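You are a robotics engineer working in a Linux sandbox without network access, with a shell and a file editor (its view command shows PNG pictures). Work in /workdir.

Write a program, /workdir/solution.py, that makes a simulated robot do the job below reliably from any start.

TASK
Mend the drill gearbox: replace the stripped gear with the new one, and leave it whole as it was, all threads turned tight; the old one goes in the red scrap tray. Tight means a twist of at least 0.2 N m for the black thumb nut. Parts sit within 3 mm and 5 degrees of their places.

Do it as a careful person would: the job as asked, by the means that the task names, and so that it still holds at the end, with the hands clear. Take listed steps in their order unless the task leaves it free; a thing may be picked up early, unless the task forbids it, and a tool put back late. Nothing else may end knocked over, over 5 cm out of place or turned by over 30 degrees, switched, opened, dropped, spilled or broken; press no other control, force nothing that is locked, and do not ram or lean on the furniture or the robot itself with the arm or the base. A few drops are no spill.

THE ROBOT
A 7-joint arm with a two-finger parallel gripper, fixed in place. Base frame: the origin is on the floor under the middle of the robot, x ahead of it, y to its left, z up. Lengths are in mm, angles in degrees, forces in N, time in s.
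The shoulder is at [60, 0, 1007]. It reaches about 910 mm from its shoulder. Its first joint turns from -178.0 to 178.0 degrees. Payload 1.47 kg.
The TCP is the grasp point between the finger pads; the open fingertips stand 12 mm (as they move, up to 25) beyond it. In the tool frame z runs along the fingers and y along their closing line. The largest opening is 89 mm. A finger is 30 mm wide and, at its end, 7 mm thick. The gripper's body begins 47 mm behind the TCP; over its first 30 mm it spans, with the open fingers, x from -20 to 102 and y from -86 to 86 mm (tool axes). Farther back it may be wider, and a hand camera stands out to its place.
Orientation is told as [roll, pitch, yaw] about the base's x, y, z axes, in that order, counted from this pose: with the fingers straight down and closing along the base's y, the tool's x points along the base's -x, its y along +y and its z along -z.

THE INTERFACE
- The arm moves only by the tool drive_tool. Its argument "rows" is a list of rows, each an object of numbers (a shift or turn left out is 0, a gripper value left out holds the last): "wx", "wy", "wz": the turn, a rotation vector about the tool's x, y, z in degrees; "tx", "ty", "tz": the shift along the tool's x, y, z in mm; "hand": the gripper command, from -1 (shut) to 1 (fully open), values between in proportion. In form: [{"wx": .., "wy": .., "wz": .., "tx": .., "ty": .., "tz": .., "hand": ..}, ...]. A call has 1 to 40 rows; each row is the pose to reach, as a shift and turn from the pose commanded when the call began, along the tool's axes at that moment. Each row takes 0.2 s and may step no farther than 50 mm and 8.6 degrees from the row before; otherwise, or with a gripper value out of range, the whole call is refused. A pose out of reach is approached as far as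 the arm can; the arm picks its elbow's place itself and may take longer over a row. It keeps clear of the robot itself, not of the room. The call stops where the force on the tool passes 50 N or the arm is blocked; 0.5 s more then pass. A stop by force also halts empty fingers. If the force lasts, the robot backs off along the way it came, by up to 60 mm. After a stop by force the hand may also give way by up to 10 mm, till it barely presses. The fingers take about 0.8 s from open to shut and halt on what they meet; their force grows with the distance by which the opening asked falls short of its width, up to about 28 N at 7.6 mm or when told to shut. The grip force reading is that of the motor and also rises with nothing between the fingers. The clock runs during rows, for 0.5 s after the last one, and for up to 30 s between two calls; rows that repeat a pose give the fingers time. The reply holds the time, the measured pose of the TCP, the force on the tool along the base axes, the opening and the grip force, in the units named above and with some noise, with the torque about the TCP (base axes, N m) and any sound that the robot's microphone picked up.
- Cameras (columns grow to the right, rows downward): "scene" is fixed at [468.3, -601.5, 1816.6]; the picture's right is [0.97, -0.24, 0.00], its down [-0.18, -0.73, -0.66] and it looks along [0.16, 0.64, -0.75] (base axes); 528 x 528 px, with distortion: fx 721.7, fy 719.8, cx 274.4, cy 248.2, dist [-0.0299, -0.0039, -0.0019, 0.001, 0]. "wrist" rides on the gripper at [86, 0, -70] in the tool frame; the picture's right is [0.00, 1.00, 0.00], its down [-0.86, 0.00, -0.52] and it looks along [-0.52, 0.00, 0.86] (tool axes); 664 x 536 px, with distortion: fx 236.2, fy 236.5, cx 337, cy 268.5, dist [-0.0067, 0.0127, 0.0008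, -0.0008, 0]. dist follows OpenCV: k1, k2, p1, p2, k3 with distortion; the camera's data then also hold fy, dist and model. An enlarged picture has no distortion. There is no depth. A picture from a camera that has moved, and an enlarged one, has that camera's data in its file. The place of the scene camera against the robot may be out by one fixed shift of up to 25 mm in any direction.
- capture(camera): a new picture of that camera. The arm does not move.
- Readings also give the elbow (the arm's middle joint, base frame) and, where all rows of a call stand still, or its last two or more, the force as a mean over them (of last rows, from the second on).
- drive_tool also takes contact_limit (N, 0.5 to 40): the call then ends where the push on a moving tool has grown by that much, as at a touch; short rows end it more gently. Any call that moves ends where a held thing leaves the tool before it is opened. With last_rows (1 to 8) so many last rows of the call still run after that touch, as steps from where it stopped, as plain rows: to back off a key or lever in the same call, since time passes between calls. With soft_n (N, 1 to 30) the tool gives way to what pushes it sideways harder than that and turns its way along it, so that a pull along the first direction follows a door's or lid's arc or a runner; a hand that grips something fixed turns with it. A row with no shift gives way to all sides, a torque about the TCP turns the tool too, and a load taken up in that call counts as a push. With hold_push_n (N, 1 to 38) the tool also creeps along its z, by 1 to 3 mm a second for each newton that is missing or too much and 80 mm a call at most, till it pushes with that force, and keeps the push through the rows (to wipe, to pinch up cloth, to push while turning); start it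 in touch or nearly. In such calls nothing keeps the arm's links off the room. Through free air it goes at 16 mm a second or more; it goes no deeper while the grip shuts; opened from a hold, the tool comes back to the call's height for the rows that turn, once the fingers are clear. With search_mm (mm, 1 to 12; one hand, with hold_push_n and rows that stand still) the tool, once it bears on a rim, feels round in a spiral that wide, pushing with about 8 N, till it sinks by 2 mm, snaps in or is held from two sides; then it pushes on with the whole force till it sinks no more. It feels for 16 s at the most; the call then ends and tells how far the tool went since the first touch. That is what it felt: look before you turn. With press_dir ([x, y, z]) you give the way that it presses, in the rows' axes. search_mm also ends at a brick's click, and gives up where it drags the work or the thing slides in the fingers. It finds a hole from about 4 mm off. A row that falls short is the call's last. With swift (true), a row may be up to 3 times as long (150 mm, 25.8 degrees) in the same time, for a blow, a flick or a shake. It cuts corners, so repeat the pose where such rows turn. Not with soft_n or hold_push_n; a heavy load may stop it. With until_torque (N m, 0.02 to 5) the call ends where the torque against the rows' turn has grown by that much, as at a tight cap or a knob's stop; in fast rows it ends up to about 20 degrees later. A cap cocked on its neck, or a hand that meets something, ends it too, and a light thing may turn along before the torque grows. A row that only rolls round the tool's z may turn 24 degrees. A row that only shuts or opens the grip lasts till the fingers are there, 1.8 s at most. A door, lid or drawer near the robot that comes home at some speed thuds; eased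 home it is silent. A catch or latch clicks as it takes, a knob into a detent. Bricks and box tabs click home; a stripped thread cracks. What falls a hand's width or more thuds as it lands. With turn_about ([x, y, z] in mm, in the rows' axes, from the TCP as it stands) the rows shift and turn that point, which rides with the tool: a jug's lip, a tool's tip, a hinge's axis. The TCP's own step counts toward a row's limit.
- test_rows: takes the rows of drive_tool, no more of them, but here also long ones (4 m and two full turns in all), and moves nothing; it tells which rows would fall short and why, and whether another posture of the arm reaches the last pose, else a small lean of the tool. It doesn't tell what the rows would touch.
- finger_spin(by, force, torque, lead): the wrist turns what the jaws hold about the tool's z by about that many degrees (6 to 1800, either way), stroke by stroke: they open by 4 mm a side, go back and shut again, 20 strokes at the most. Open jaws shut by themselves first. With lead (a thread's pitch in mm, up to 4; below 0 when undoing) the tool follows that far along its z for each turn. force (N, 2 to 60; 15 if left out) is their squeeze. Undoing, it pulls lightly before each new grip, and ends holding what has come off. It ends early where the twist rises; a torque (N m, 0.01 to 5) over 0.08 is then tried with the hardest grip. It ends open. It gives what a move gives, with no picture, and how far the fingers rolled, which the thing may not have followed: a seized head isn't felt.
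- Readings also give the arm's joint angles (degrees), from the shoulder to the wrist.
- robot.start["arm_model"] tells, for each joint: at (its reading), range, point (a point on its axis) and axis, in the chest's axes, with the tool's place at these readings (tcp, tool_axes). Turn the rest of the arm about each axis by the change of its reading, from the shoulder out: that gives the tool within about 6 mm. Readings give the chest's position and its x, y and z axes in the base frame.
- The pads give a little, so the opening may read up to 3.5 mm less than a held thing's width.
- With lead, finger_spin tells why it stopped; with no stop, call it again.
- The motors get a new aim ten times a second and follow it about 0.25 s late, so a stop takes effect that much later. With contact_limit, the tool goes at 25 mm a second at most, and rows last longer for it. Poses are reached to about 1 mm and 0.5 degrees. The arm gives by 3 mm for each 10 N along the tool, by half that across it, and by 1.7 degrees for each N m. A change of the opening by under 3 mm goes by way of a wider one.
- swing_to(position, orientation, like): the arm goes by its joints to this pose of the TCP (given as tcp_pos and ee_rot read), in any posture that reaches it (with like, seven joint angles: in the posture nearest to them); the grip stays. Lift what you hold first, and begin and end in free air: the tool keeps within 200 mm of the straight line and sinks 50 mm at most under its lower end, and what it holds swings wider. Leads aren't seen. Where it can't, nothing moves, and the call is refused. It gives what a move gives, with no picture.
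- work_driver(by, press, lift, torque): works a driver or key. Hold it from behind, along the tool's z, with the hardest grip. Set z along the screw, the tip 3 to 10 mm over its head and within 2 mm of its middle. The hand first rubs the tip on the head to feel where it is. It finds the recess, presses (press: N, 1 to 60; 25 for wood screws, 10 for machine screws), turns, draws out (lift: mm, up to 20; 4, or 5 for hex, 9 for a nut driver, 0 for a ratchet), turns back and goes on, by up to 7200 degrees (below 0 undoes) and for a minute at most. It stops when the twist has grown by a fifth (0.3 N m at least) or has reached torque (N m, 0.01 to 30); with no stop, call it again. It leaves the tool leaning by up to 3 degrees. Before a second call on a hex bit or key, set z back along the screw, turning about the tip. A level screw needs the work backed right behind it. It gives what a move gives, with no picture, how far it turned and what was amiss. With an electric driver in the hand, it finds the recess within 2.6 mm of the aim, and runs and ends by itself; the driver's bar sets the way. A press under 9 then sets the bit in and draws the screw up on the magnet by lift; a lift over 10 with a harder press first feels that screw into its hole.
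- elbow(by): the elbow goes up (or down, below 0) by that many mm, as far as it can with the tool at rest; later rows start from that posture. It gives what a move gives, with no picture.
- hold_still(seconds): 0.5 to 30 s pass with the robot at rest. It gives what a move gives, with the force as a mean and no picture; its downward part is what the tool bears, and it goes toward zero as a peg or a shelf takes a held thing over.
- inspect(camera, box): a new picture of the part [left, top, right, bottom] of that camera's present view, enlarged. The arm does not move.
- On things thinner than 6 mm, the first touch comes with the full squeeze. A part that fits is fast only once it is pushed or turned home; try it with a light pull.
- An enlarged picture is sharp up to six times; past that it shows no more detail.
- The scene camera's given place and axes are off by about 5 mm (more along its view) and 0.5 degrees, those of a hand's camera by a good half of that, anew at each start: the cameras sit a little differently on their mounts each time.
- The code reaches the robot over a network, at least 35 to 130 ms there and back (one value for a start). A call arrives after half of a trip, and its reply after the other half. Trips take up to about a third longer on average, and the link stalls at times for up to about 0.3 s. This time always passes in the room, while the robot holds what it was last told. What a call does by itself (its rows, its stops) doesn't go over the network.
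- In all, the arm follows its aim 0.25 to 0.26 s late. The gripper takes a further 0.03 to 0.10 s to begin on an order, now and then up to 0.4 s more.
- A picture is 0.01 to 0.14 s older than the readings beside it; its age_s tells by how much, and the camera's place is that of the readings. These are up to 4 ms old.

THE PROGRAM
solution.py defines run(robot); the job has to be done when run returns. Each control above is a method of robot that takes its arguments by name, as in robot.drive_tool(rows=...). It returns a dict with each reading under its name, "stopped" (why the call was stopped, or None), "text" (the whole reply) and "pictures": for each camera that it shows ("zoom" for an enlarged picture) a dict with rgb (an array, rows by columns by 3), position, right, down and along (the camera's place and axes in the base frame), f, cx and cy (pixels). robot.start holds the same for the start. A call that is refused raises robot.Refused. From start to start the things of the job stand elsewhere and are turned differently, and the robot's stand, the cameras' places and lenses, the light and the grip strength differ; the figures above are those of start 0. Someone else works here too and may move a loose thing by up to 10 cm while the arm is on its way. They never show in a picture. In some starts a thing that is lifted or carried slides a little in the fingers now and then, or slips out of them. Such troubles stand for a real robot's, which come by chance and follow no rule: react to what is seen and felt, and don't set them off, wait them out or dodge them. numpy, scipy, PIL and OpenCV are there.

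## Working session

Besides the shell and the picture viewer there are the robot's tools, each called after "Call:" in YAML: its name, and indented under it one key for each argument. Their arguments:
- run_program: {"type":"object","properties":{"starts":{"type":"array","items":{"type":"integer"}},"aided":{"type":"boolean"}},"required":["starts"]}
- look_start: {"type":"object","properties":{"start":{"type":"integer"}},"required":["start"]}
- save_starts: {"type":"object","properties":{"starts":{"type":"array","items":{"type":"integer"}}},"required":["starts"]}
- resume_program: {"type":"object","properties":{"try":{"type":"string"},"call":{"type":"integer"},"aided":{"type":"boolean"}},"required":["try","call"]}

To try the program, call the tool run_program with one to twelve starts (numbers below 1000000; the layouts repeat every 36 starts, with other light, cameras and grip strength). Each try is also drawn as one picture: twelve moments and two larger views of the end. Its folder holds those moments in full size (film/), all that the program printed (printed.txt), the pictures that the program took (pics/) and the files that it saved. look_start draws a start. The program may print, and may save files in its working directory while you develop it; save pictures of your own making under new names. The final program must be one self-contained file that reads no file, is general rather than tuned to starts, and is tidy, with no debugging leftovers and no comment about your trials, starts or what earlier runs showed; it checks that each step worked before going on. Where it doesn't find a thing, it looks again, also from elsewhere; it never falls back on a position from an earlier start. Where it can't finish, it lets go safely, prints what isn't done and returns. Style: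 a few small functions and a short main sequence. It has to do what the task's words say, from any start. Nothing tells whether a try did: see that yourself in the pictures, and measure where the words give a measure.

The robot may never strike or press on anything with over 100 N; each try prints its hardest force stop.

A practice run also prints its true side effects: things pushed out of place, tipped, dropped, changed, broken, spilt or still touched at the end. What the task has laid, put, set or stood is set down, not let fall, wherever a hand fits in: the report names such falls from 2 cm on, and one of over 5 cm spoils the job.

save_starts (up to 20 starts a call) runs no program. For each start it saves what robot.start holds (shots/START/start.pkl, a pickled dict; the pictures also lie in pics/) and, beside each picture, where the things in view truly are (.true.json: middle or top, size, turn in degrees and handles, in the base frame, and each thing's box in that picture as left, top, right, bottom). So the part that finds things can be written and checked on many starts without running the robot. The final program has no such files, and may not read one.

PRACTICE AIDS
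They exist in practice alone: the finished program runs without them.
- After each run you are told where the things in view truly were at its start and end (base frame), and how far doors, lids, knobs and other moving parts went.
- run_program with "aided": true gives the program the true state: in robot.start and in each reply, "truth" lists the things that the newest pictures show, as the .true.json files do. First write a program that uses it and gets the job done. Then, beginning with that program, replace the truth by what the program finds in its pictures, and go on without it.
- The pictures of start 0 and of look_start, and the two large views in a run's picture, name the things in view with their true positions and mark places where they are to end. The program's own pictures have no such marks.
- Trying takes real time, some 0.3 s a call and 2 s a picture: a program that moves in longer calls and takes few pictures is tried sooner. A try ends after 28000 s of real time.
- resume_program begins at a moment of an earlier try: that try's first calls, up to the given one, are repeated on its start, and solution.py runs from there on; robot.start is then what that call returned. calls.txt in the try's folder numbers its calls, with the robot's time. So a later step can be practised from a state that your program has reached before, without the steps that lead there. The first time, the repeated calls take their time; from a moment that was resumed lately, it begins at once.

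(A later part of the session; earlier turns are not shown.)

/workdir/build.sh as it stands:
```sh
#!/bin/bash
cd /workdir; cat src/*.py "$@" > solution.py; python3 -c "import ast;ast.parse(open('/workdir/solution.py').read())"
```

Call:
run_program:
  starts: [120,121,122,123,124,125,126,127,128,129,130,131]
  aided: true

```text
start 120: the program ran to its end; ended at 780 s after 474 calls; force stops 0; side effects: none; picture: runs/062_start120/film.png
truly, at the start (base frame, mm): new gear middle [722.0, -45.0, 754.0], turned 170.0 degrees; gearbox cover middle [615.0, 130.0, 858.0], turned -90.0 degrees; black thumb nut middle [615.0, 191.0, 875.0], turned -90.0 degrees; black thumb nut middle [615.0, 69.0, 875.0], turned -90.0 degrees; scrap top [515.0, -50.0, 744.0], turned -87.0 degrees; red scrap tray middle [515.0, -50.0, 752.0], turned -87.0 degrees
truly, at the end (base frame, mm): gearbox cover middle [615.0, 129.0, 858.0], turned -89.0 degrees; black thumb nut middle [615.0, 191.0, 875.0], turned -121.0 degrees; black thumb nut middle [615.0, 69.0, 875.0], turned -46.0 degrees; stripped gear middle [513.0, -46.0, 758.0], turned 173.0 degrees; scrap top [515.0, -50.0, 744.0], turned -87.0 degrees; red scrap tray middle [515.0, -50.0, 752.0], turned -87.0 degrees; dry cell middle [540.0, -210.0, 765.0], turned -65.0 degrees
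nut -44:5 -38:7 -32:15 -27:13 -22:16 -17:22 -12:31 -7:5 -3:41 1:16
nut -46:12 -40:12 -34:21 -29:15 -25:23 -20:27 -15:27 -10:35 -6:45

start 121: the program ran to its end; ended at 789 s after 472 calls; force stops 0; side effects: none; picture: runs/062_start121/film.png
truly, at the start (base frame, mm): new gear middle [319.0, 637.0, 754.0], turned 146.0 degrees; gearbox cover middle [378.0, 491.0, 858.0], turned -45.0 degrees; black thumb nut middle [335.0, 535.0, 875.0], turned -45.0 degrees; black thumb nut middle [421.0, 448.0, 875.0], turned -45.0 degrees; scrap top [435.0, 293.0, 744.0], turned -42.0 degrees
truly, at the end (base frame, mm): gearbox cover middle [379.0, 492.0, 858.0], turned -45.0 degrees; black thumb nut middle [335.0, 535.0, 875.0], turned -80.0 degrees; black thumb nut middle [421.0, 448.0, 875.0], turned 2.0 degrees; stripped gear middle [434.0, 292.0, 758.0], turned -142.0 degrees; scrap top [435.0, 293.0, 744.0], turned -42.0 degrees; red scrap tray middle [435.0, 293.0, 752.0], turned -42.0 degrees; gearbox leaflet middle [559.0, 678.0, 873.0], turned -45.0 degrees; dry cell middle [566.0, 198.0, 765.0], turned -20.0 degrees
nut -69:3 -63:7 -57:6 -51:8 -45:9 -39:9 -33:4 -27:15 -22:17 -17:27 -12:26 -7:21 -3:34 1:33
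nut -1:24 -1:13

start 122: the program ran to its end; ended at 1046 s after 610 calls; force stops 0; side effects: none; picture: runs/062_start122/film.png
truly, at the start (base frame, mm): new gear middle [708.0, -54.0, 754.0], turned -164.0 degrees; gearbox cover middle [665.0, 130.0, 858.0], turned -90.0 degrees; black thumb nut middle [665.0, 191.0, 875.0], turned -90.0 degrees; black thumb nut middle [665.0, 69.0, 875.0], turned -90.0 degrees; scrap top [565.0, -50.0, 744.0], turned -87.0 degrees; dry cell middle [590.0, -210.0, 765.0], turned -65.0 degrees; red scrap tray middle [565.0, -50.0, 752.0], turned -87.0 degrees; lamp head middle [575.0, -300.0, 758.0], turned 90.0 degrees; dry cell middle [680.0, -205.0, 765.0], turned -90.0 degrees; reflector middle [545.0, -390.0, 748.0], turned 90.0 degrees
truly, at the end (base frame, mm): gearbox cover middle [666.0, 130.0, 858.0], turned -90.0 degrees; black thumb nut middle [665.0, 191.0, 875.0], turned -117.0 degrees; black thumb nut middle [665.0, 69.0, 875.0], turned -64.0 degrees; stripped gear middle [563.0, -50.0, 758.0], turned 174.0 degrees; scrap top [565.0, -50.0, 744.0], turned -87.0 degrees; red scrap tray middle [565.0, -50.0, 752.0], turned -87.0 degrees; gearbox leaflet middle [927.0, 61.0, 873.0], turned -84.0 degrees; dry cell middle [590.0, -210.0, 765.0], turned -65.0 degrees
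nut -64:4 -57:6 -51:7 -45:5 -40:10 -34:6 -28:10 -22:17 -17:25 -12:22 -7:33 -3:36 0:16
nut -70:0 -64:6 -58:8 -52:4 -47:5 -41:9 -35:8 -29:7 -24:19 -20:19 -15:22 -11:31 -5:31

start 123: the program ran to its end; ended at 836 s after 509 calls; force stops 0; side effects: none; picture: runs/062_start123/film.png
truly, at the start (base frame, mm): new gear middle [589.0, 14.0, 754.0], turned 64.0 degrees; gearbox cover middle [715.0, 130.0, 858.0], turned -90.0 degrees; black thumb nut middle [715.0, 191.0, 875.0], turned -90.0 degrees; black thumb nut middle [715.0, 69.0, 875.0], turned -90.0 degrees; scrap top [832.0, -28.0, 744.0], turned -74.0 degrees
truly, at the end (base frame, mm): gearbox cover middle [715.0, 130.0, 858.0], turned -89.0 degrees; black thumb nut middle [715.0, 191.0, 875.0], turned -118.0 degrees; black thumb nut middle [715.0, 69.0, 875.0], turned 107.0 degrees; stripped gear middle [839.0, -29.0, 758.0], turned 177.0 degrees; scrap top [832.0, -28.0, 744.0], turned -74.0 degrees; red scrap tray middle [832.0, -28.0, 752.0], turned -74.0 degrees; dry cell middle [640.0, -210.0, 765.0], turned -65.0 degrees
nut -68:3 -62:6 -56:3 -50:2 -44:6 -38:0 -33:10 -27:8 -21:14 -16:23 -11:22 -7:25 -2:39 2:37
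nut -69:3 -63:6 -57:6 -51:8 -45:4 -39:9 -34:2 -28:13 -24:18 -18:18 -13:26 -9:28 -5:39 -3:23

start 124: the program ran to its end; ended at 848 s after 497 calls; force stops 0; side effects: none; picture: runs/062_start124/film.png
truly, at the start (base frame, mm): new gear middle [719.0, 33.0, 754.0], turned 102.0 degrees; gearbox cover middle [665.0, 180.0, 858.0], turned -90.0 degrees; black thumb nut middle [665.0, 241.0, 875.0], turned -90.0 degrees; black thumb nut middle [665.0, 119.0, 875.0], turned -90.0 degrees; scrap top [565.0, 0.0, 744.0], turned -87.0 degrees
truly, at the end (base frame, mm): gearbox cover middle [666.0, 181.0, 858.0], turned -90.0 degrees; black thumb nut middle [665.0, 241.0, 875.0], turned -115.0 degrees; black thumb nut middle [665.0, 119.0, 875.0], turned 126.0 degrees; stripped gear middle [563.0, 0.0, 758.0], turned 180.0 degrees; scrap top [565.0, 0.0, 744.0], turned -87.0 degrees; red scrap tray middle [565.0, 0.0, 752.0], turned -87.0 degrees; dry cell middle [590.0, -160.0, 765.0], turned -65.0 degrees
nut -59:6 -53:5 -47:6 -41:6 -35:0 -29:6 -23:11 -18:19 -13:14 -8:24 -4:10 -1:22
nut -69:3 -63:7 -57:4 -51:4 -45:0 -39:6 -33:6 -27:1 -22:19 -17:23 -13:22 -8:31 -4:38 -1:20

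start 125: the program ran to its end; ended at 841 s after 476 calls; force stops 0; side effects: none; picture: runs/062_start125/film.png
truly, at the start (base frame, mm): new gear middle [778.0, 16.0, 754.0], turned -48.0 degrees; gearbox cover middle [665.0, 130.0, 858.0], turned -90.0 degrees; black thumb nut middle [665.0, 191.0, 875.0], turned -90.0 degrees; black thumb nut middle [665.0, 69.0, 875.0], turned -90.0 degrees; scrap top [565.0, -50.0, 744.0], turned -87.0 degrees
truly, at the end (base frame, mm): gearbox cover middle [665.0, 131.0, 858.0], turned -90.0 degrees; black thumb nut middle [665.0, 191.0, 875.0], turned -124.0 degrees; black thumb nut middle [665.0, 69.0, 875.0], turned -43.0 degrees; stripped gear middle [563.0, -48.0, 758.0], turned 174.0 degrees; scrap top [565.0, -50.0, 744.0], turned -87.0 degrees; red scrap tray middle [565.0, -50.0, 752.0], turned -87.0 degrees; dry cell middle [590.0, -210.0, 765.0], turned -65.0 degrees
nut -14:18 -10:28 -6:34 -2:24
nut -1:16 -1:10

start 126: the program ran to its end; ended at 755 s after 469 calls; force stops 0; side effects: none; picture: runs/062_start126/film.png
truly, at the start (base frame, mm): new gear middle [652.0, 91.0, 754.0], turned -151.0 degrees; gearbox cover middle [565.0, 80.0, 858.0], turned -90.0 degrees; black thumb nut middle [565.0, 141.0, 875.0], turned -90.0 degrees; black thumb nut middle [565.0, 19.0, 875.0], turned -90.0 degrees; scrap top [465.0, -100.0, 744.0], turned -87.0 degrees; red scrap tray middle [465.0, -100.0, 752.0], turned -87.0 degrees
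truly, at the end (base frame, mm): gearbox cover middle [565.0, 79.0, 858.0], turned -90.0 degrees; black thumb nut middle [565.0, 141.0, 875.0], turned -126.0 degrees; black thumb nut middle [565.0, 19.0, 875.0], turned -57.0 degrees; stripped gear middle [463.0, -98.0, 758.0], turned 166.0 degrees; scrap top [465.0, -100.0, 744.0], turned -87.0 degrees; red scrap tray middle [465.0, -100.0, 752.0], turned -87.0 degrees; dry cell middle [490.0, -260.0, 765.0], turned -65.0 degrees; gearbox leaflet middle [833.0, 104.0, 873.0], turned -99.0 degrees
nut -53:7 -47:5 -41:8 -35:11 -30:21 -24:13 -19:23 -14:29 -10:35 -5:44 -2:36
nut -46:4 -40:8 -34:16 -29:20 -24:19 -19:30 -14:33 -10:39 -5:43

start 127: the program ran to its end; ended at 781 s after 488 calls; force stops 0; side effects: none; picture: runs/062_start127/film.png
truly, at the start (base frame, mm): new gear middle [623.0, -108.0, 754.0], turned -4.0 degrees; gearbox cover middle [565.0, 80.0, 858.0], turned -90.0 degrees; black thumb nut middle [565.0, 141.0, 875.0], turned -90.0 degrees; black thumb nut middle [565.0, 19.0, 875.0], turned -90.0 degrees; scrap top [465.0, -100.0, 744.0], turned -87.0 degrees; blue tray middle [520.0, 530.0, 760.0], turned -90.0 degrees
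truly, at the end (base frame, mm): gearbox cover middle [566.0, 80.0, 858.0], turned -90.0 degrees; black thumb nut middle [565.0, 141.0, 875.0], turned -127.0 degrees; black thumb nut middle [565.0, 19.0, 875.0], turned -118.0 degrees; stripped gear middle [463.0, -98.0, 758.0], turned 166.0 degrees; scrap top [465.0, -100.0, 744.0], turned -87.0 degrees; red scrap tray middle [465.0, -100.0, 752.0], turned -87.0 degrees; dry cell middle [490.0, -260.0, 765.0], turned -65.0 degrees
nut -52:10 -46:7 -40:11 -34:17 -28:14 -22:18 -18:25 -13:29 -8:28 -3:36 1:42
nut -47:12 -42:6 -36:12 -30:15 -24:16 -20:19 -15:25 -10:36 -6:40 -2:36

start 128: the program ran to its end; ended at 863 s after 491 calls; force stops 0; side effects: none; picture: runs/062_start128/film.png
truly, at the start (base frame, mm): new gear middle [530.0, -444.0, 754.0], turned -113.0 degrees; gearbox cover middle [580.0, -365.0, 858.0], turned -180.0 degrees; black thumb nut middle [641.0, -365.0, 875.0], turned -180.0 degrees; black thumb nut middle [519.0, -365.0, 875.0], turned -180.0 degrees; scrap top [402.0, -336.0, 744.0], turned 23.0 degrees; lamp handle middle [160.0, -430.0, 794.0], turned -168.0 degrees; dry cell middle [245.0, -380.0, 765.0], turned -180.0 degrees; lamp head middle [150.0, -275.0, 758.0], turned 0.0 degrees; lamp globe middle [-75.0, -425.0, 774.0], turned 0.0 degrees; dry cell middle [240.0, -290.0, 765.0], turned -155.0 degrees; reflector middle [60.0, -245.0, 748.0], turned 0.0 degrees; lamp leaflet middle [40.0, -674.0, 873.0], turned 180.0 degrees
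truly, at the end (base frame, mm): gearbox cover middle [580.0, -366.0, 858.0], turned -180.0 degrees; black thumb nut middle [641.0, -365.0, 875.0], turned 135.0 degrees; black thumb nut middle [519.0, -365.0, 875.0], turned 161.0 degrees; stripped gear middle [400.0, -333.0, 758.0], turned 134.0 degrees; scrap top [402.0, -336.0, 744.0], turned 23.0 degrees; red scrap tray middle [402.0, -336.0, 752.0], turned 23.0 degrees; gearbox leaflet middle [579.0, -603.0, 873.0], turned 177.0 degrees; dry cell middle [240.0, -290.0, 765.0], turned -155.0 degrees
nut -66:3 -60:6 -54:1 -48:7 -42:4 -37:5 -31:10 -25:5 -20:16 -15:17 -10:25 -6:25 -4:26
nut 0:5 0:21

start 129: the program ran to its end; ended at 810 s after 476 calls; force stops 0; side effects: none; picture: runs/062_start129/film.png
truly, at the start (base frame, mm): new gear middle [390.0, -524.0, 754.0], turned 141.0 degrees; gearbox cover middle [491.0, -378.0, 858.0], turned -135.0 degrees; black thumb nut middle [535.0, -335.0, 875.0], turned -135.0 degrees; black thumb nut middle [448.0, -421.0, 875.0], turned -135.0 degrees; scrap top [293.0, -435.0, 744.0], turned -132.0 degrees; red scrap tray middle [293.0, -435.0, 752.0], turned -132.0 degrees
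truly, at the end (base frame, mm): gearbox cover middle [492.0, -378.0, 858.0], turned -136.0 degrees; black thumb nut middle [535.0, -335.0, 875.0], turned 58.0 degrees; black thumb nut middle [448.0, -421.0, 875.0], turned -157.0 degrees; stripped gear middle [293.0, -432.0, 758.0], turned 118.0 degrees; scrap top [293.0, -435.0, 744.0], turned -132.0 degrees; red scrap tray middle [293.0, -435.0, 752.0], turned -132.0 degrees; gearbox leaflet middle [665.0, -527.0, 873.0], turned -131.0 degrees; dry cell middle [198.0, -566.0, 765.0], turned -110.0 degrees
nut -69:5 -63:8 -57:5 -51:9 -45:12 -39:11 -33:13 -29:13 -24:19 -19:23 -15:25 -10:28 -6:36 -1:44
nut -2:29 -2:17

start 130: the program ran to its end; ended at 779 s after 474 calls; force stops 0; side effects: none; picture: runs/062_start130/film.png
truly, at the start (base frame, mm): new gear middle [233.0, 462.0, 754.0], turned 154.0 degrees; gearbox cover middle [308.0, 562.0, 858.0], turned -45.0 degrees; black thumb nut middle [264.0, 605.0, 875.0], turned -45.0 degrees; black thumb nut middle [351.0, 519.0, 875.0], turned -45.0 degrees; scrap top [364.0, 364.0, 744.0], turned -42.0 degrees; red scrap tray middle [364.0, 364.0, 752.0], turned -42.0 degrees
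truly, at the end (base frame, mm): gearbox cover middle [308.0, 562.0, 858.0], turned -45.0 degrees; black thumb nut middle [264.0, 605.0, 875.0], turned -67.0 degrees; black thumb nut middle [351.0, 519.0, 875.0], turned -73.0 degrees; stripped gear middle [361.0, 360.0, 758.0], turned -134.0 degrees; scrap top [364.0, 364.0, 744.0], turned -42.0 degrees; red scrap tray middle [364.0, 364.0, 752.0], turned -42.0 degrees; dry cell middle [495.0, 269.0, 765.0], turned -20.0 degrees
nut -68:10 -62:5 -56:7 -50:9 -44:8 -38:7 -32:8 -27:12 -22:16 -17:17 -12:20 -7:27 -3:33
nut -42:11 -36:10 -30:10 -25:17 -20:20 -16:24 -11:30 -6:39 -3:27

start 131: the program ran to its end; ended at 759 s after 471 calls; force stops 0; side effects: none; picture: runs/062_start131/film.png
truly, at the start (base frame, mm): new gear middle [289.0, 595.0, 754.0], turned -86.0 degrees; gearbox cover middle [202.0, 527.0, 858.0], turned -45.0 degrees; black thumb nut middle [158.0, 570.0, 875.0], turned -45.0 degrees; black thumb nut middle [245.0, 484.0, 875.0], turned -45.0 degrees; scrap top [378.0, 389.0, 744.0], turned 166.0 degrees
truly, at the end (base frame, mm): gearbox cover middle [202.0, 527.0, 858.0], turned -45.0 degrees; black thumb nut middle [158.0, 570.0, 875.0], turned -73.0 degrees; black thumb nut middle [245.0, 484.0, 875.0], turned -70.0 degrees; stripped gear middle [377.0, 387.0, 758.0], turned -130.0 degrees; scrap top [378.0, 389.0, 744.0], turned 166.0 degrees; red scrap tray middle [378.0, 389.0, 752.0], turned 166.0 degrees; dry cell middle [389.0, 233.0, 765.0], turned -20.0 degrees
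nut -43:9 -37:12 -32:11 -26:17 -21:19 -16:29 -12:31 -7:34 -3:36
nut -61:8 -55:8 -49:8 -43:8 -37:5 -32:17 -27:15 -22:25 -17:25 -12:25 -8:20
```

```bash
cd /workdir && ./build.sh && cp solution.py data/solution_063.py; wc -l solution.py; grep -n -i -E "practice|debug|truth|open\(|pickle|imwrite|print\(|trial|start [0-9]" solution.py; python3 -m pyflakes solution.py 2>&1 | head; awk 'length>125' solution.py | wc -l; tail -42 solution.py
```

```text
1224 solution.py
643:    def footprint(self, points):
655:                    heights = np.maximum(heights, self.footprint(points) * (top[2] - below - self.z))
663:        prints = [self.footprint(np.vstack(part.faces(part.place, part.axes))) for part in self.placed()]
1223:        print(f'Stopped: {trouble}. Not done:', ', '.join(step.__name__.replace('_', ' ') for step in steps))
python3.13: No module named pyflakes
0
        self.find_gears()
        for part in (self.bush, self.double):
            self.remove(part, self.take_out, self.park)
        self.remove(self.old, self.take_out, self.scrap)

    def fit_gears(self):
        for part in (self.new, self.double, self.bush):
            self.fit(part)

    def close_gearbox(self):
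        self.fit(self.cover)
        for nut in self.nuts:
            self.fit(nut, self.screw_on)

    def tighten_nuts(self):
        for nut in reversed(self.nuts):
            self.tighten(nut)

    def withdraw(self):
        """Set down what is still held, and take the hand clear of the work."""
        if self.bench is None:
            return
        for part in self.bench.parts:
            if part.held is not None and self.arm.holding:
                with suppress(Stuck, Dropped, self.robot.Refused):
                    self.park(part)
        with suppress(Dropped, self.robot.Refused):
            self.rise()
            self.arm.move(self.bench.at(-120, 0, 300), pitch=0)


def run(robot):
    job = Job(robot)
    steps = [job.find_gearbox, job.find_new_gear, job.open_gearbox,
             job.scrap_stripped_gear, job.fit_gears, job.close_gearbox, job.tighten_nuts]
    try:
        while steps:
            steps[0]()
            del steps[0]
    except (Stuck, robot.Refused) as trouble:
        print(f'Stopped: {trouble}. Not done:', ', '.join(step.__name__.replace('_', ' ') for step in steps))
    job.withdraw()
```

Call:
run_program:
  starts: [32,33,34,35,1001,2002,3003,4004,5005,6006,7007,8008]
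  aided: false

```text
start 32: the program ran to its end; ended at 771 s after 402 calls; force stops 0; side effects: none; picture: runs/063_start32/film.png
truly, at the start (base frame, mm): new gear middle [652.0, -206.0, 754.0], turned -7.0 degrees; gearbox cover middle [565.0, 80.0, 858.0], turned -90.0 degrees; black thumb nut middle [565.0, 141.0, 875.0], turned -90.0 degrees; black thumb nut middle [565.0, 19.0, 875.0], turned -90.0 degrees; scrap top [524.0, -90.0, 744.0], turned 65.0 degrees; red scrap tray middle [524.0, -90.0, 752.0], turned 65.0 degrees; dry cell middle [490.0, -260.0, 765.0], turned -65.0 degrees; dry cell middle [580.0, -255.0, 765.0], turned -90.0 degrees
truly, at the end (base frame, mm): gearbox cover middle [566.0, 79.0, 858.0], turned -90.0 degrees; black thumb nut middle [565.0, 141.0, 875.0], turned -123.0 degrees; black thumb nut middle [565.0, 19.0, 875.0], turned -116.0 degrees; stripped gear middle [521.0, -88.0, 758.0], turned 168.0 degrees; scrap top [525.0, -90.0, 744.0], turned 65.0 degrees; red scrap tray middle [525.0, -90.0, 752.0], turned 65.0 degrees; gearbox leaflet middle [825.0, 47.0, 873.0], turned -91.0 degrees; dry cell middle [490.0, -260.0, 765.0], turned -65.0 degrees

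start 33: the program ran to its end; ended at 794 s after 422 calls; force stops 0; side effects: none; picture: runs/063_start33/film.png
truly, at the start (base frame, mm): new gear middle [805.0, 22.0, 754.0], turned 35.0 degrees; gearbox cover middle [715.0, 130.0, 858.0], turned -90.0 degrees; black thumb nut middle [715.0, 191.0, 875.0], turned -90.0 degrees; black thumb nut middle [715.0, 69.0, 875.0], turned -90.0 degrees; scrap top [678.0, -47.0, 744.0], turned 112.0 degrees
truly, at the end (base frame, mm): gearbox cover middle [716.0, 131.0, 858.0], turned -90.0 degrees; black thumb nut middle [715.0, 191.0, 875.0], turned -119.0 degrees; black thumb nut middle [715.0, 69.0, 875.0], turned 115.0 degrees; stripped gear middle [674.0, -47.0, 758.0], turned 175.0 degrees; scrap top [678.0, -47.0, 744.0], turned 112.0 degrees; red scrap tray middle [678.0, -47.0, 752.0], turned 112.0 degrees; gearbox leaflet middle [960.0, 139.0, 873.0], turned -92.0 degrees; dry cell middle [640.0, -210.0, 765.0], turned -65.0 degrees

start 34: the program ran to its end; ended at 852 s after 426 calls; force stops 0; side effects: none; picture: runs/063_start34/film.png
truly, at the start (base frame, mm): new gear middle [789.0, -53.0, 754.0], turned -92.0 degrees; gearbox cover middle [715.0, 130.0, 858.0], turned -90.0 degrees; black thumb nut middle [715.0, 191.0, 875.0], turned -90.0 degrees; black thumb nut middle [715.0, 69.0, 875.0], turned -90.0 degrees; scrap top [615.0, -50.0, 744.0], turned -87.0 degrees; red scrap tray middle [615.0, -50.0, 752.0], turned -87.0 degrees; dry cell middle [640.0, -210.0, 765.0], turned -65.0 degrees; lamp head middle [625.0, -300.0, 758.0], turned 90.0 degrees; dry cell middle [730.0, -205.0, 765.0], turned -90.0 degrees
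truly, at the end (base frame, mm): gearbox cover middle [715.0, 131.0, 858.0], turned -90.0 degrees; black thumb nut middle [715.0, 191.0, 875.0], turned -122.0 degrees; black thumb nut middle [715.0, 69.0, 875.0], turned 107.0 degrees; stripped gear middle [616.0, -48.0, 758.0], turned 175.0 degrees; scrap top [615.0, -50.0, 744.0], turned -87.0 degrees; red scrap tray middle [615.0, -50.0, 752.0], turned -87.0 degrees; dry cell middle [640.0, -210.0, 765.0], turned -65.0 degrees; gearbox leaflet middle [987.0, 83.0, 873.0], turned -93.0 degrees

start 35: the program ran to its end; ended at 761 s after 405 calls; force stops 0; side effects: none; picture: runs/063_start35/film.png
truly, at the start (base frame, mm): new gear middle [768.0, -2.0, 754.0], turned 16.0 degrees; gearbox cover middle [665.0, 80.0, 858.0], turned -90.0 degrees; black thumb nut middle [665.0, 141.0, 875.0], turned -90.0 degrees; black thumb nut middle [665.0, 19.0, 875.0], turned -90.0 degrees; scrap top [687.0, -137.0, 744.0], turned 175.0 degrees
truly, at the end (base frame, mm): gearbox cover middle [665.0, 80.0, 858.0], turned -90.0 degrees; black thumb nut middle [665.0, 141.0, 875.0], turned 115.0 degrees; black thumb nut middle [665.0, 19.0, 875.0], turned -120.0 degrees; stripped gear middle [684.0, -135.0, 758.0], turned 167.0 degrees; scrap top [687.0, -137.0, 744.0], turned 175.0 degrees; red scrap tray middle [687.0, -137.0, 752.0], turned 175.0 degrees; dry cell middle [590.0, -260.0, 765.0], turned -65.0 degrees

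start 1001: the program ran to its end; ended at 772 s after 415 calls; force stops 0; side effects: none; picture: runs/063_start1001/film.png
truly, at the start (base frame, mm): new gear middle [799.0, 74.0, 754.0], turned 7.0 degrees; gearbox cover middle [665.0, 230.0, 858.0], turned -90.0 degrees; black thumb nut middle [665.0, 291.0, 875.0], turned -90.0 degrees; black thumb nut middle [665.0, 169.0, 875.0], turned -90.0 degrees; scrap top [565.0, 50.0, 744.0], turned -87.0 degrees
truly, at the end (base frame, mm): gearbox cover middle [666.0, 230.0, 858.0], turned -90.0 degrees; black thumb nut middle [665.0, 291.0, 875.0], turned -114.0 degrees; black thumb nut middle [665.0, 169.0, 875.0], turned -123.0 degrees; stripped gear middle [563.0, 50.0, 758.0], turned -174.0 degrees; scrap top [565.0, 50.0, 744.0], turned -87.0 degrees; red scrap tray middle [565.0, 50.0, 752.0], turned -87.0 degrees; dry cell middle [590.0, -110.0, 765.0], turned -65.0 degrees

start 2002: the program ran to its end; ended at 845 s after 475 calls; force stops 0; side effects: none; picture: runs/063_start2002/film.png
truly, at the start (base frame, mm): new gear middle [233.0, 462.0, 754.0], turned 154.0 degrees; gearbox cover middle [308.0, 562.0, 858.0], turned -45.0 degrees; black thumb nut middle [264.0, 605.0, 875.0], turned -45.0 degrees; black thumb nut middle [351.0, 519.0, 875.0], turned -45.0 degrees; scrap top [364.0, 364.0, 744.0], turned -42.0 degrees; red scrap tray middle [364.0, 364.0, 752.0], turned -42.0 degrees; dry cell middle [495.0, 269.0, 765.0], turned -20.0 degrees
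truly, at the end (base frame, mm): gearbox cover middle [309.0, 562.0, 858.0], turned -45.0 degrees; black thumb nut middle [264.0, 605.0, 875.0], turned -76.0 degrees; black thumb nut middle [351.0, 519.0, 875.0], turned -71.0 degrees; stripped gear middle [364.0, 362.0, 758.0], turned -131.0 degrees; scrap top [364.0, 364.0, 744.0], turned -42.0 degrees; red scrap tray middle [364.0, 364.0, 752.0], turned -42.0 degrees; dry cell middle [495.0, 269.0, 765.0], turned -20.0 degrees

start 3003: the program ran to its end; ended at 895 s after 473 calls; force stops 0; side effects: none; picture: runs/063_start3003/film.png
truly, at the start (base frame, mm): new gear middle [589.0, 14.0, 754.0], turned 64.0 degrees; gearbox cover middle [715.0, 130.0, 858.0], turned -90.0 degrees; black thumb nut middle [715.0, 191.0, 875.0], turned -90.0 degrees; black thumb nut middle [715.0, 69.0, 875.0], turned -90.0 degrees; scrap top [832.0, -28.0, 744.0], turned -74.0 degrees
truly, at the end (base frame, mm): gearbox cover middle [716.0, 130.0, 858.0], turned -90.0 degrees; black thumb nut middle [715.0, 191.0, 875.0], turned -126.0 degrees; black thumb nut middle [715.0, 69.0, 875.0], turned 102.0 degrees; stripped gear middle [834.0, -27.0, 758.0], turned 175.0 degrees; scrap top [832.0, -28.0, 744.0], turned -74.0 degrees; red scrap tray middle [832.0, -28.0, 752.0], turned -74.0 degrees; dry cell middle [640.0, -210.0, 765.0], turned -65.0 degrees

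start 4004: the program ran to its end; ended at 673 s after 394 calls; force stops 0; side effects: none; picture: runs/063_start4004/film.png
truly, at the start (base frame, mm): new gear middle [450.0, -9.0, 754.0], turned -110.0 degrees; gearbox cover middle [565.0, 80.0, 858.0], turned -90.0 degrees; black thumb nut middle [565.0, 141.0, 875.0], turned -90.0 degrees; black thumb nut middle [565.0, 19.0, 875.0], turned -90.0 degrees; scrap top [696.0, 7.0, 744.0], turned 175.0 degrees; blue tray middle [520.0, 530.0, 760.0], turned -90.0 degrees
truly, at the end (base frame, mm): gearbox cover middle [565.0, 80.0, 858.0], turned -90.0 degrees; black thumb nut middle [565.0, 141.0, 875.0], turned -130.0 degrees; black thumb nut middle [565.0, 19.0, 875.0], turned 64.0 degrees; stripped gear middle [693.0, 9.0, 758.0], turned -179.0 degrees; scrap top [696.0, 7.0, 744.0], turned 175.0 degrees; red scrap tray middle [696.0, 7.0, 752.0], turned 175.0 degrees; dry cell middle [490.0, -260.0, 765.0], turned -65.0 degrees

start 5005: the program ran to its end; ended at 918 s after 502 calls; force stops 0; side effects: none; picture: runs/063_start5005/film.png
truly, at the start (base frame, mm): new gear middle [854.0, 96.0, 754.0], turned -167.0 degrees; gearbox cover middle [715.0, 130.0, 858.0], turned -90.0 degrees; black thumb nut middle [715.0, 191.0, 875.0], turned -90.0 degrees; black thumb nut middle [715.0, 69.0, 875.0], turned -90.0 degrees; scrap top [615.0, -50.0, 744.0], turned -87.0 degrees; red scrap tray middle [615.0, -50.0, 752.0], turned -87.0 degrees
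truly, at the end (base frame, mm): gearbox cover middle [714.0, 131.0, 858.0], turned -90.0 degrees; black thumb nut middle [715.0, 191.0, 875.0], turned -124.0 degrees; black thumb nut middle [715.0, 69.0, 875.0], turned -124.0 degrees; stripped gear middle [612.0, -50.0, 758.0], turned 175.0 degrees; scrap top [615.0, -50.0, 744.0], turned -87.0 degrees; red scrap tray middle [615.0, -50.0, 752.0], turned -87.0 degrees; dry cell middle [640.0, -210.0, 765.0], turned -65.0 degrees

start 6006: the program ran to its end; ended at 730 s after 399 calls; force stops 0; side effects: none; picture: runs/063_start6006/film.png
truly, at the start (base frame, mm): new gear middle [557.0, 8.0, 754.0], turned 49.0 degrees; gearbox cover middle [615.0, 180.0, 858.0], turned -90.0 degrees; black thumb nut middle [615.0, 241.0, 875.0], turned -90.0 degrees; black thumb nut middle [615.0, 119.0, 875.0], turned -90.0 degrees; scrap top [732.0, 118.0, 744.0], turned 165.0 degrees
truly, at the end (base frame, mm): gearbox cover middle [615.0, 179.0, 858.0], turned -90.0 degrees; black thumb nut middle [615.0, 241.0, 875.0], turned -122.0 degrees; black thumb nut middle [615.0, 119.0, 875.0], turned -167.0 degrees; stripped gear middle [730.0, 117.0, 758.0], turned -170.0 degrees; scrap top [732.0, 118.0, 744.0], turned 165.0 degrees; red scrap tray middle [732.0, 118.0, 752.0], turned 165.0 degrees; dry cell middle [540.0, -160.0, 765.0], turned -65.0 degrees

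start 7007: the program ran to its end; ended at 692 s after 396 calls; force stops 0; side effects: none; picture: runs/063_start7007/film.png
truly, at the start (base frame, mm): new gear middle [289.0, 595.0, 754.0], turned -86.0 degrees; gearbox cover middle [202.0, 527.0, 858.0], turned -45.0 degrees; black thumb nut middle [158.0, 570.0, 875.0], turned -45.0 degrees; black thumb nut middle [245.0, 484.0, 875.0], turned -45.0 degrees; scrap top [378.0, 389.0, 744.0], turned 166.0 degrees
truly, at the end (base frame, mm): gearbox cover middle [202.0, 527.0, 858.0], turned -45.0 degrees; black thumb nut middle [158.0, 570.0, 875.0], turned -84.0 degrees; black thumb nut middle [245.0, 484.0, 875.0], turned -77.0 degrees; stripped gear middle [376.0, 388.0, 758.0], turned -131.0 degrees; scrap top [378.0, 389.0, 744.0], turned 166.0 degrees; red scrap tray middle [378.0, 389.0, 752.0], turned 166.0 degrees; dry cell middle [389.0, 233.0, 765.0], turned -20.0 degrees

start 8008: the program ran to its end; ended at 771 s after 405 calls; force stops 0; side effects: none; picture: runs/063_start8008/film.png
truly, at the start (base frame, mm): new gear middle [719.0, 33.0, 754.0], turned 102.0 degrees; gearbox cover middle [665.0, 180.0, 858.0], turned -90.0 degrees; black thumb nut middle [665.0, 241.0, 875.0], turned -90.0 degrees; black thumb nut middle [665.0, 119.0, 875.0], turned -90.0 degrees; scrap top [565.0, 0.0, 744.0], turned -87.0 degrees; red scrap tray middle [565.0, 0.0, 752.0], turned -87.0 degrees
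truly, at the end (base frame, mm): gearbox cover middle [666.0, 179.0, 858.0], turned -90.0 degrees; black thumb nut middle [665.0, 241.0, 875.0], turned -119.0 degrees; black thumb nut middle [665.0, 119.0, 875.0], turned 120.0 degrees; stripped gear middle [564.0, 3.0, 758.0], turned 180.0 degrees; scrap top [565.0, 0.0, 744.0], turned -87.0 degrees; red scrap tray middle [565.0, 0.0, 752.0], turned -87.0 degrees; dry cell middle [590.0, -160.0, 765.0], turned -65.0 degrees
```

```bash
cd /workdir; cat runs/063_*/printed.txt | wc -c; cmp solution.py runs/063_start32/solution.py && echo same; python3 - <<'EOF'
import glob,json,os,re,cv2,numpy as np
mid={32:(565,80),33:(715,130),34:(715,130),35:(665,80),1001:(665,230),2002:(308,562),3003:(715,130),4004:(565,80),5005:(715,130),6006:(615,180),7007:(202,527),8008:(665,180)}
for s in mid:
    C=[l.split() for l in open(f'runs/063_start{s}/calls.txt')]
    caps=[int(c[0]) for c in C if c[-1]=='capture']
    print(s,'captures',caps,'spins',[int(c[0]) for c in C if c[-1]=='finger_spin'],'inspects',sum(c[-1]=='inspect' for c in C))
def sheet(s,out):
    F=sorted(glob.glob(f'runs/063_start{s}/pics/*.png'))[16:]
    T=[]
    for f in F:
        im=cv2.resize(cv2.imread(f),(150,121),interpolation=cv2.INTER_AREA); cv2.putText(im,os.path.basename(f)[:3],(2,12),0,0.42,(0,255,255),1); T.append(im)
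    while len(T)%10: T.append(T[0]*0)
    cv2.imwrite(out,np.vstack([np.hstack(T[i:i+10]) for i in range(0,len(T),10)]))
for s in (2002,3003,5005): sheet(s,f'v/s{s}.png')
EOF
```

```text
0
same
32 captures [7, 35, 38, 41, 167] spins [375, 376, 392, 393] inspects 39
33 captures [7, 35, 38, 41, 171] spins [394, 395, 411, 412, 413] inspects 40
34 captures [7, 35, 38, 41, 171] spins [397, 398, 399, 415, 416, 417] inspects 40
35 captures [7, 35, 38, 41, 171] spins [378, 379, 395, 396] inspects 39
1001 captures [7, 35, 38, 41, 167] spins [390, 405, 406] inspects 40
2002 captures [7, 35, 38, 41, 167, 198, 201, 204, 256, 259, 262] spins [449, 450, 466, 467] inspects 52
3003 captures [7, 35, 38, 41, 167, 255, 258, 261, 299, 302, 305] spins [450, 465] inspects 49
4004 captures [7, 35, 38, 41, 167] spins [371, 386] inspects 39
5005 captures [7, 35, 38, 41, 167, 231, 234, 237] spins [479, 494] inspects 59
6006 captures [7, 35, 38, 41, 171] spins [374, 375, 391] inspects 39
7007 captures [7, 35, 38, 41, 167] spins [371, 386, 387] inspects 39
8008 captures [7, 35, 38, 41, 171] spins [378, 379, 395, 396] inspects 39
```

View /workdir/v/s2002.png

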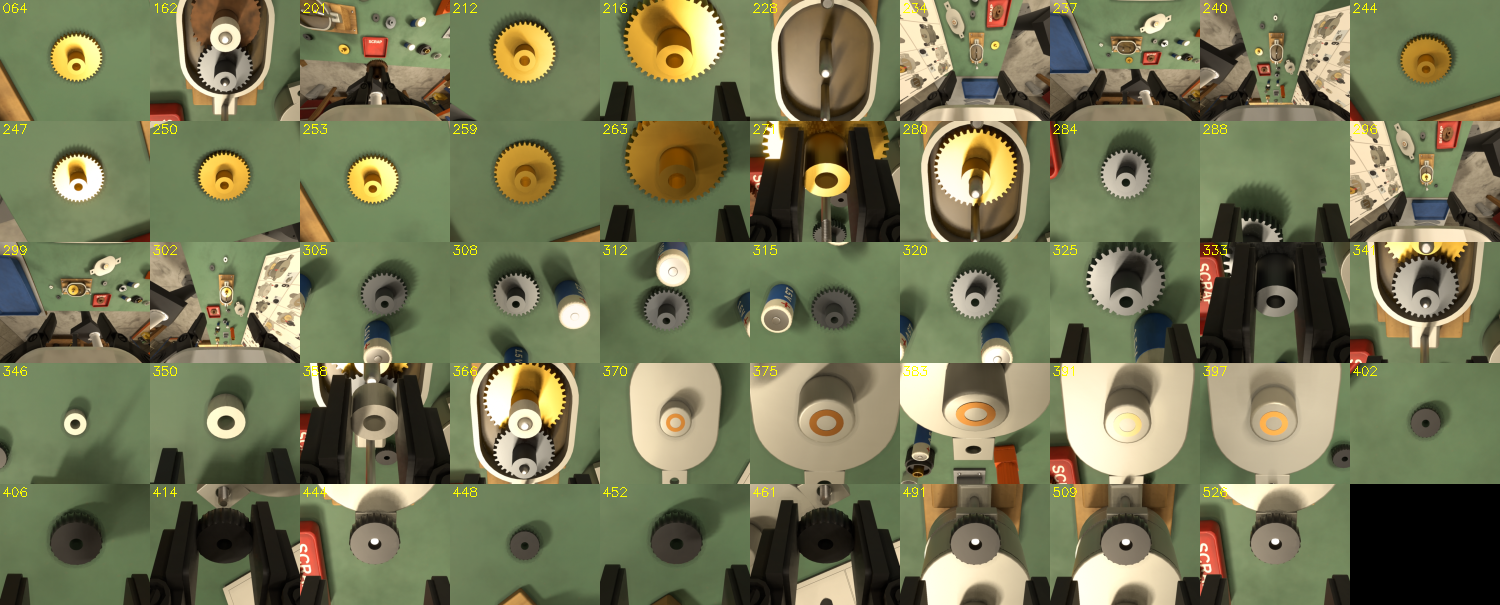

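View /workdir/v/s3003.png

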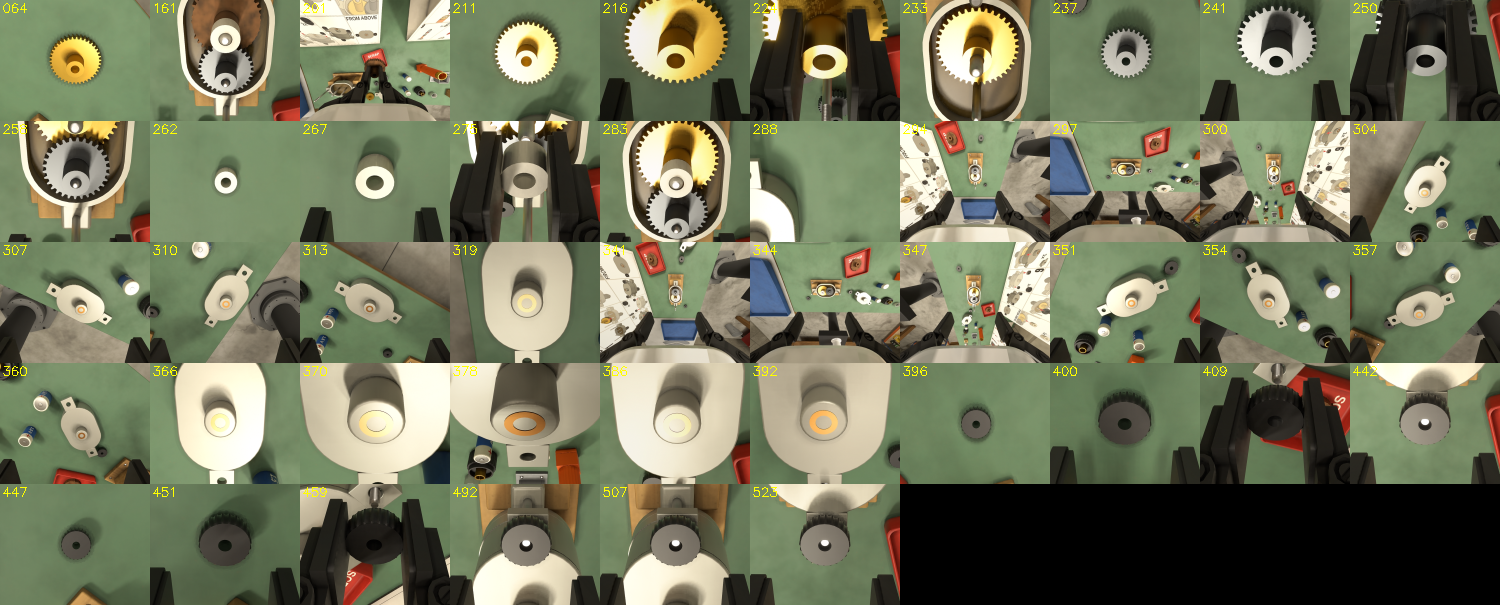

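View /workdir/v/s5005.png

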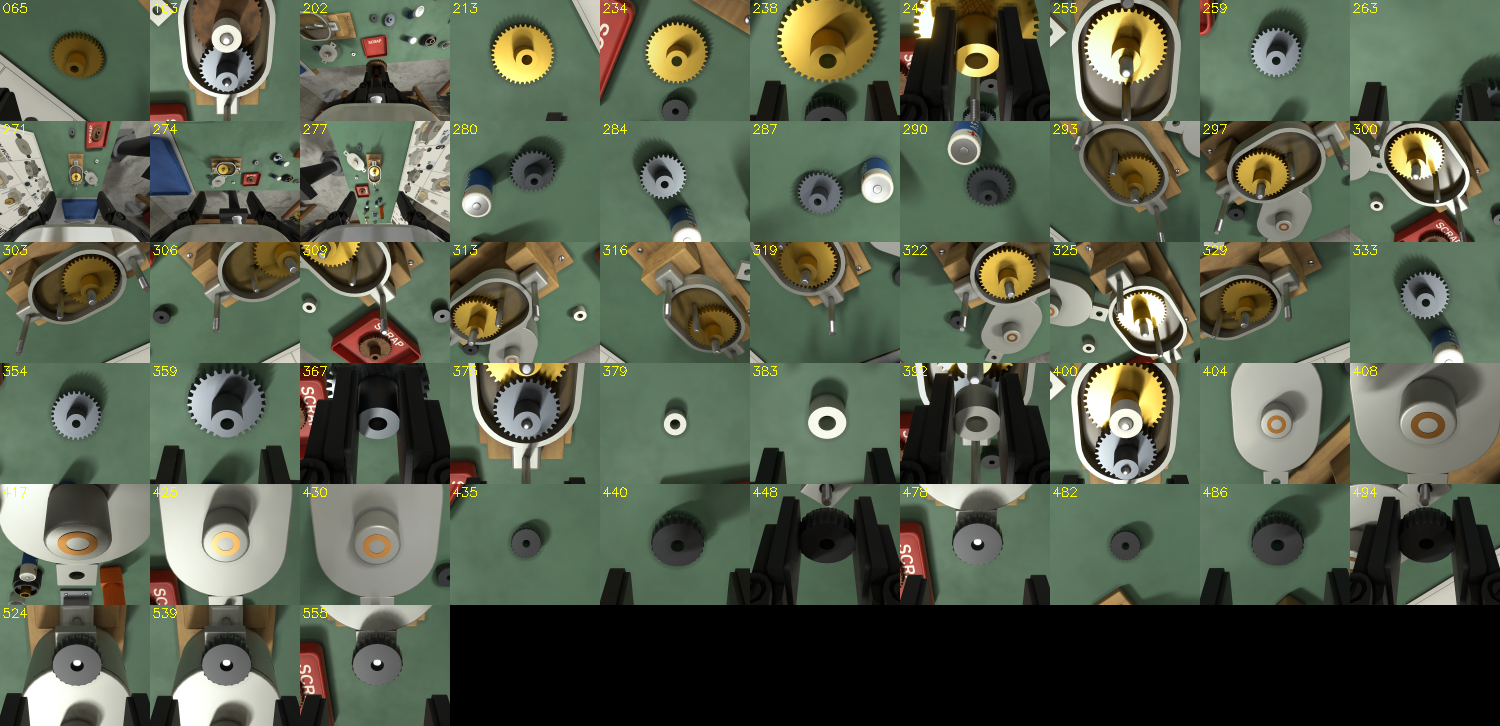

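```bash
cd /workdir && python3 - <<'EOF'
import glob,os,cv2,numpy as np
S=[32,33,34,35,1001,2002,3003,4004,5005,6006,7007,8008]
def tile(f,label,size):
    im=cv2.resize(cv2.imread(f),size,interpolation=cv2.INTER_AREA); cv2.putText(im,label,(2,13),0,0.45,(0,255,255),1); return im
T=[]
for s in S:
    F=sorted(glob.glob(f'runs/063_start{s}/pics/*.png'))
    f=[x for x in F if os.path.basename(x).startswith('283')][0] if s==3003 else F[-16]
    T.append(tile(f,f'{s}:'+os.path.basename(f)[:3],(250,202)))
top=np.vstack([np.hstack(T[:6]),np.hstack(T[6:])])
R=[]
for s in (33,34,1001):
    F=sorted(glob.glob(f'runs/063_start{s}/pics/*.png'))[16:26]
    R.append(np.hstack([tile(f,f'{s}:'+os.path.basename(f)[:3],(150,121)) for f in F]))
cv2.imwrite('v/m.png',np.vstack([top]+R))
EOF
```

```text
(no output)
```

View /workdir/v/m.png

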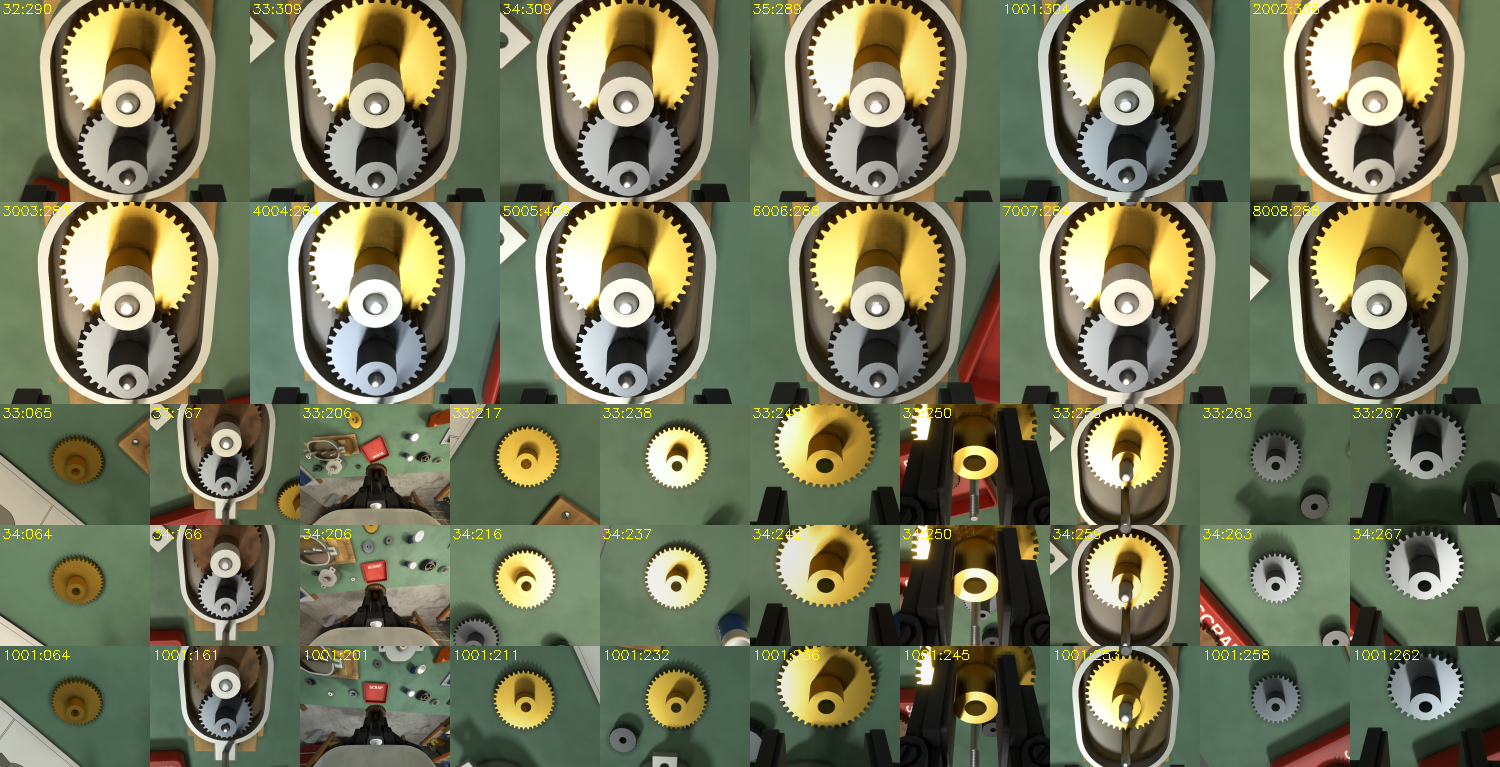

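View /workdir/runs/063_start3003/film.png

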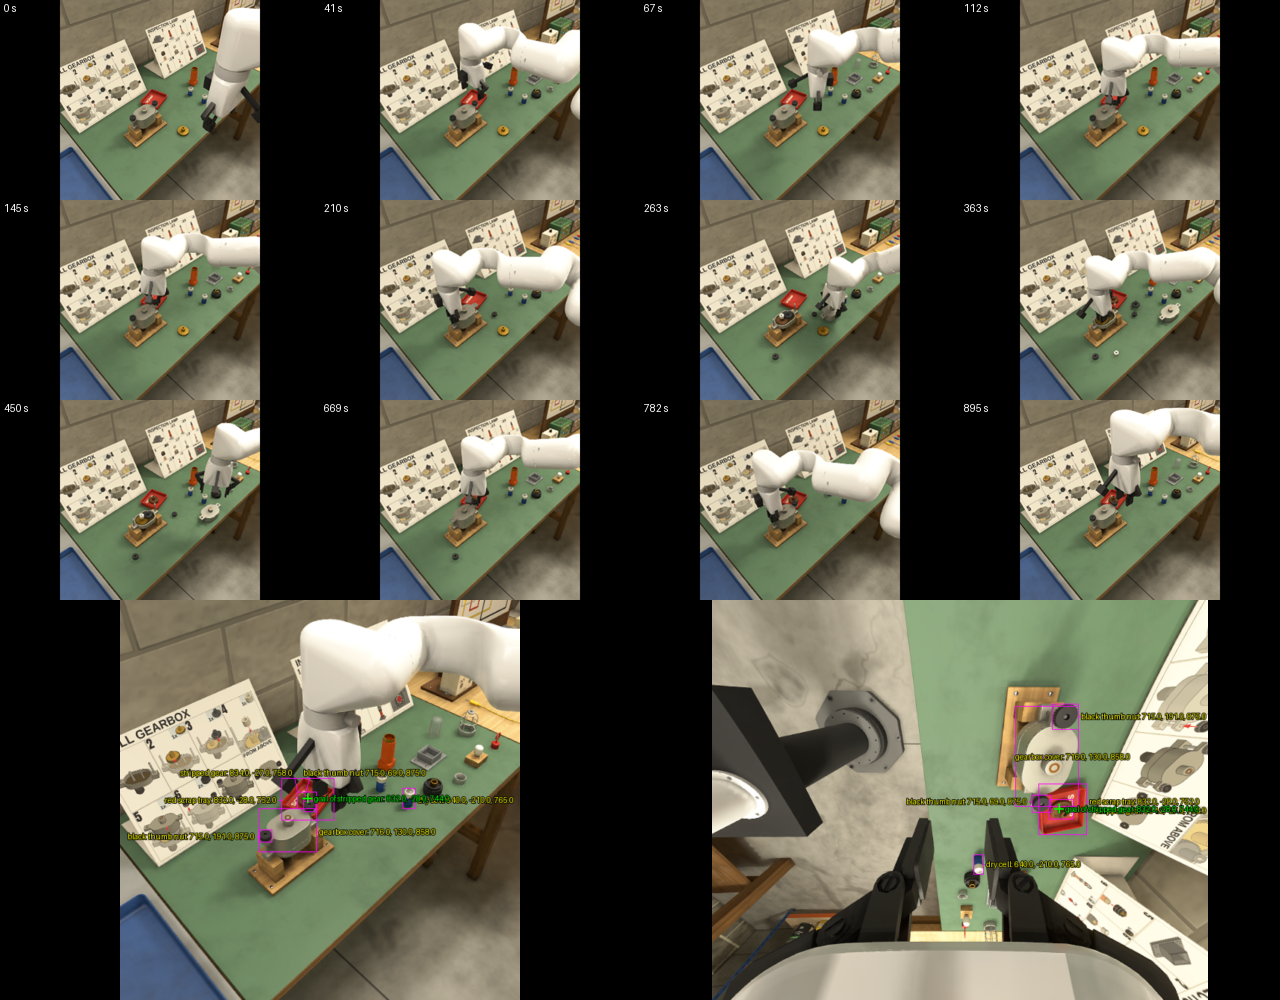

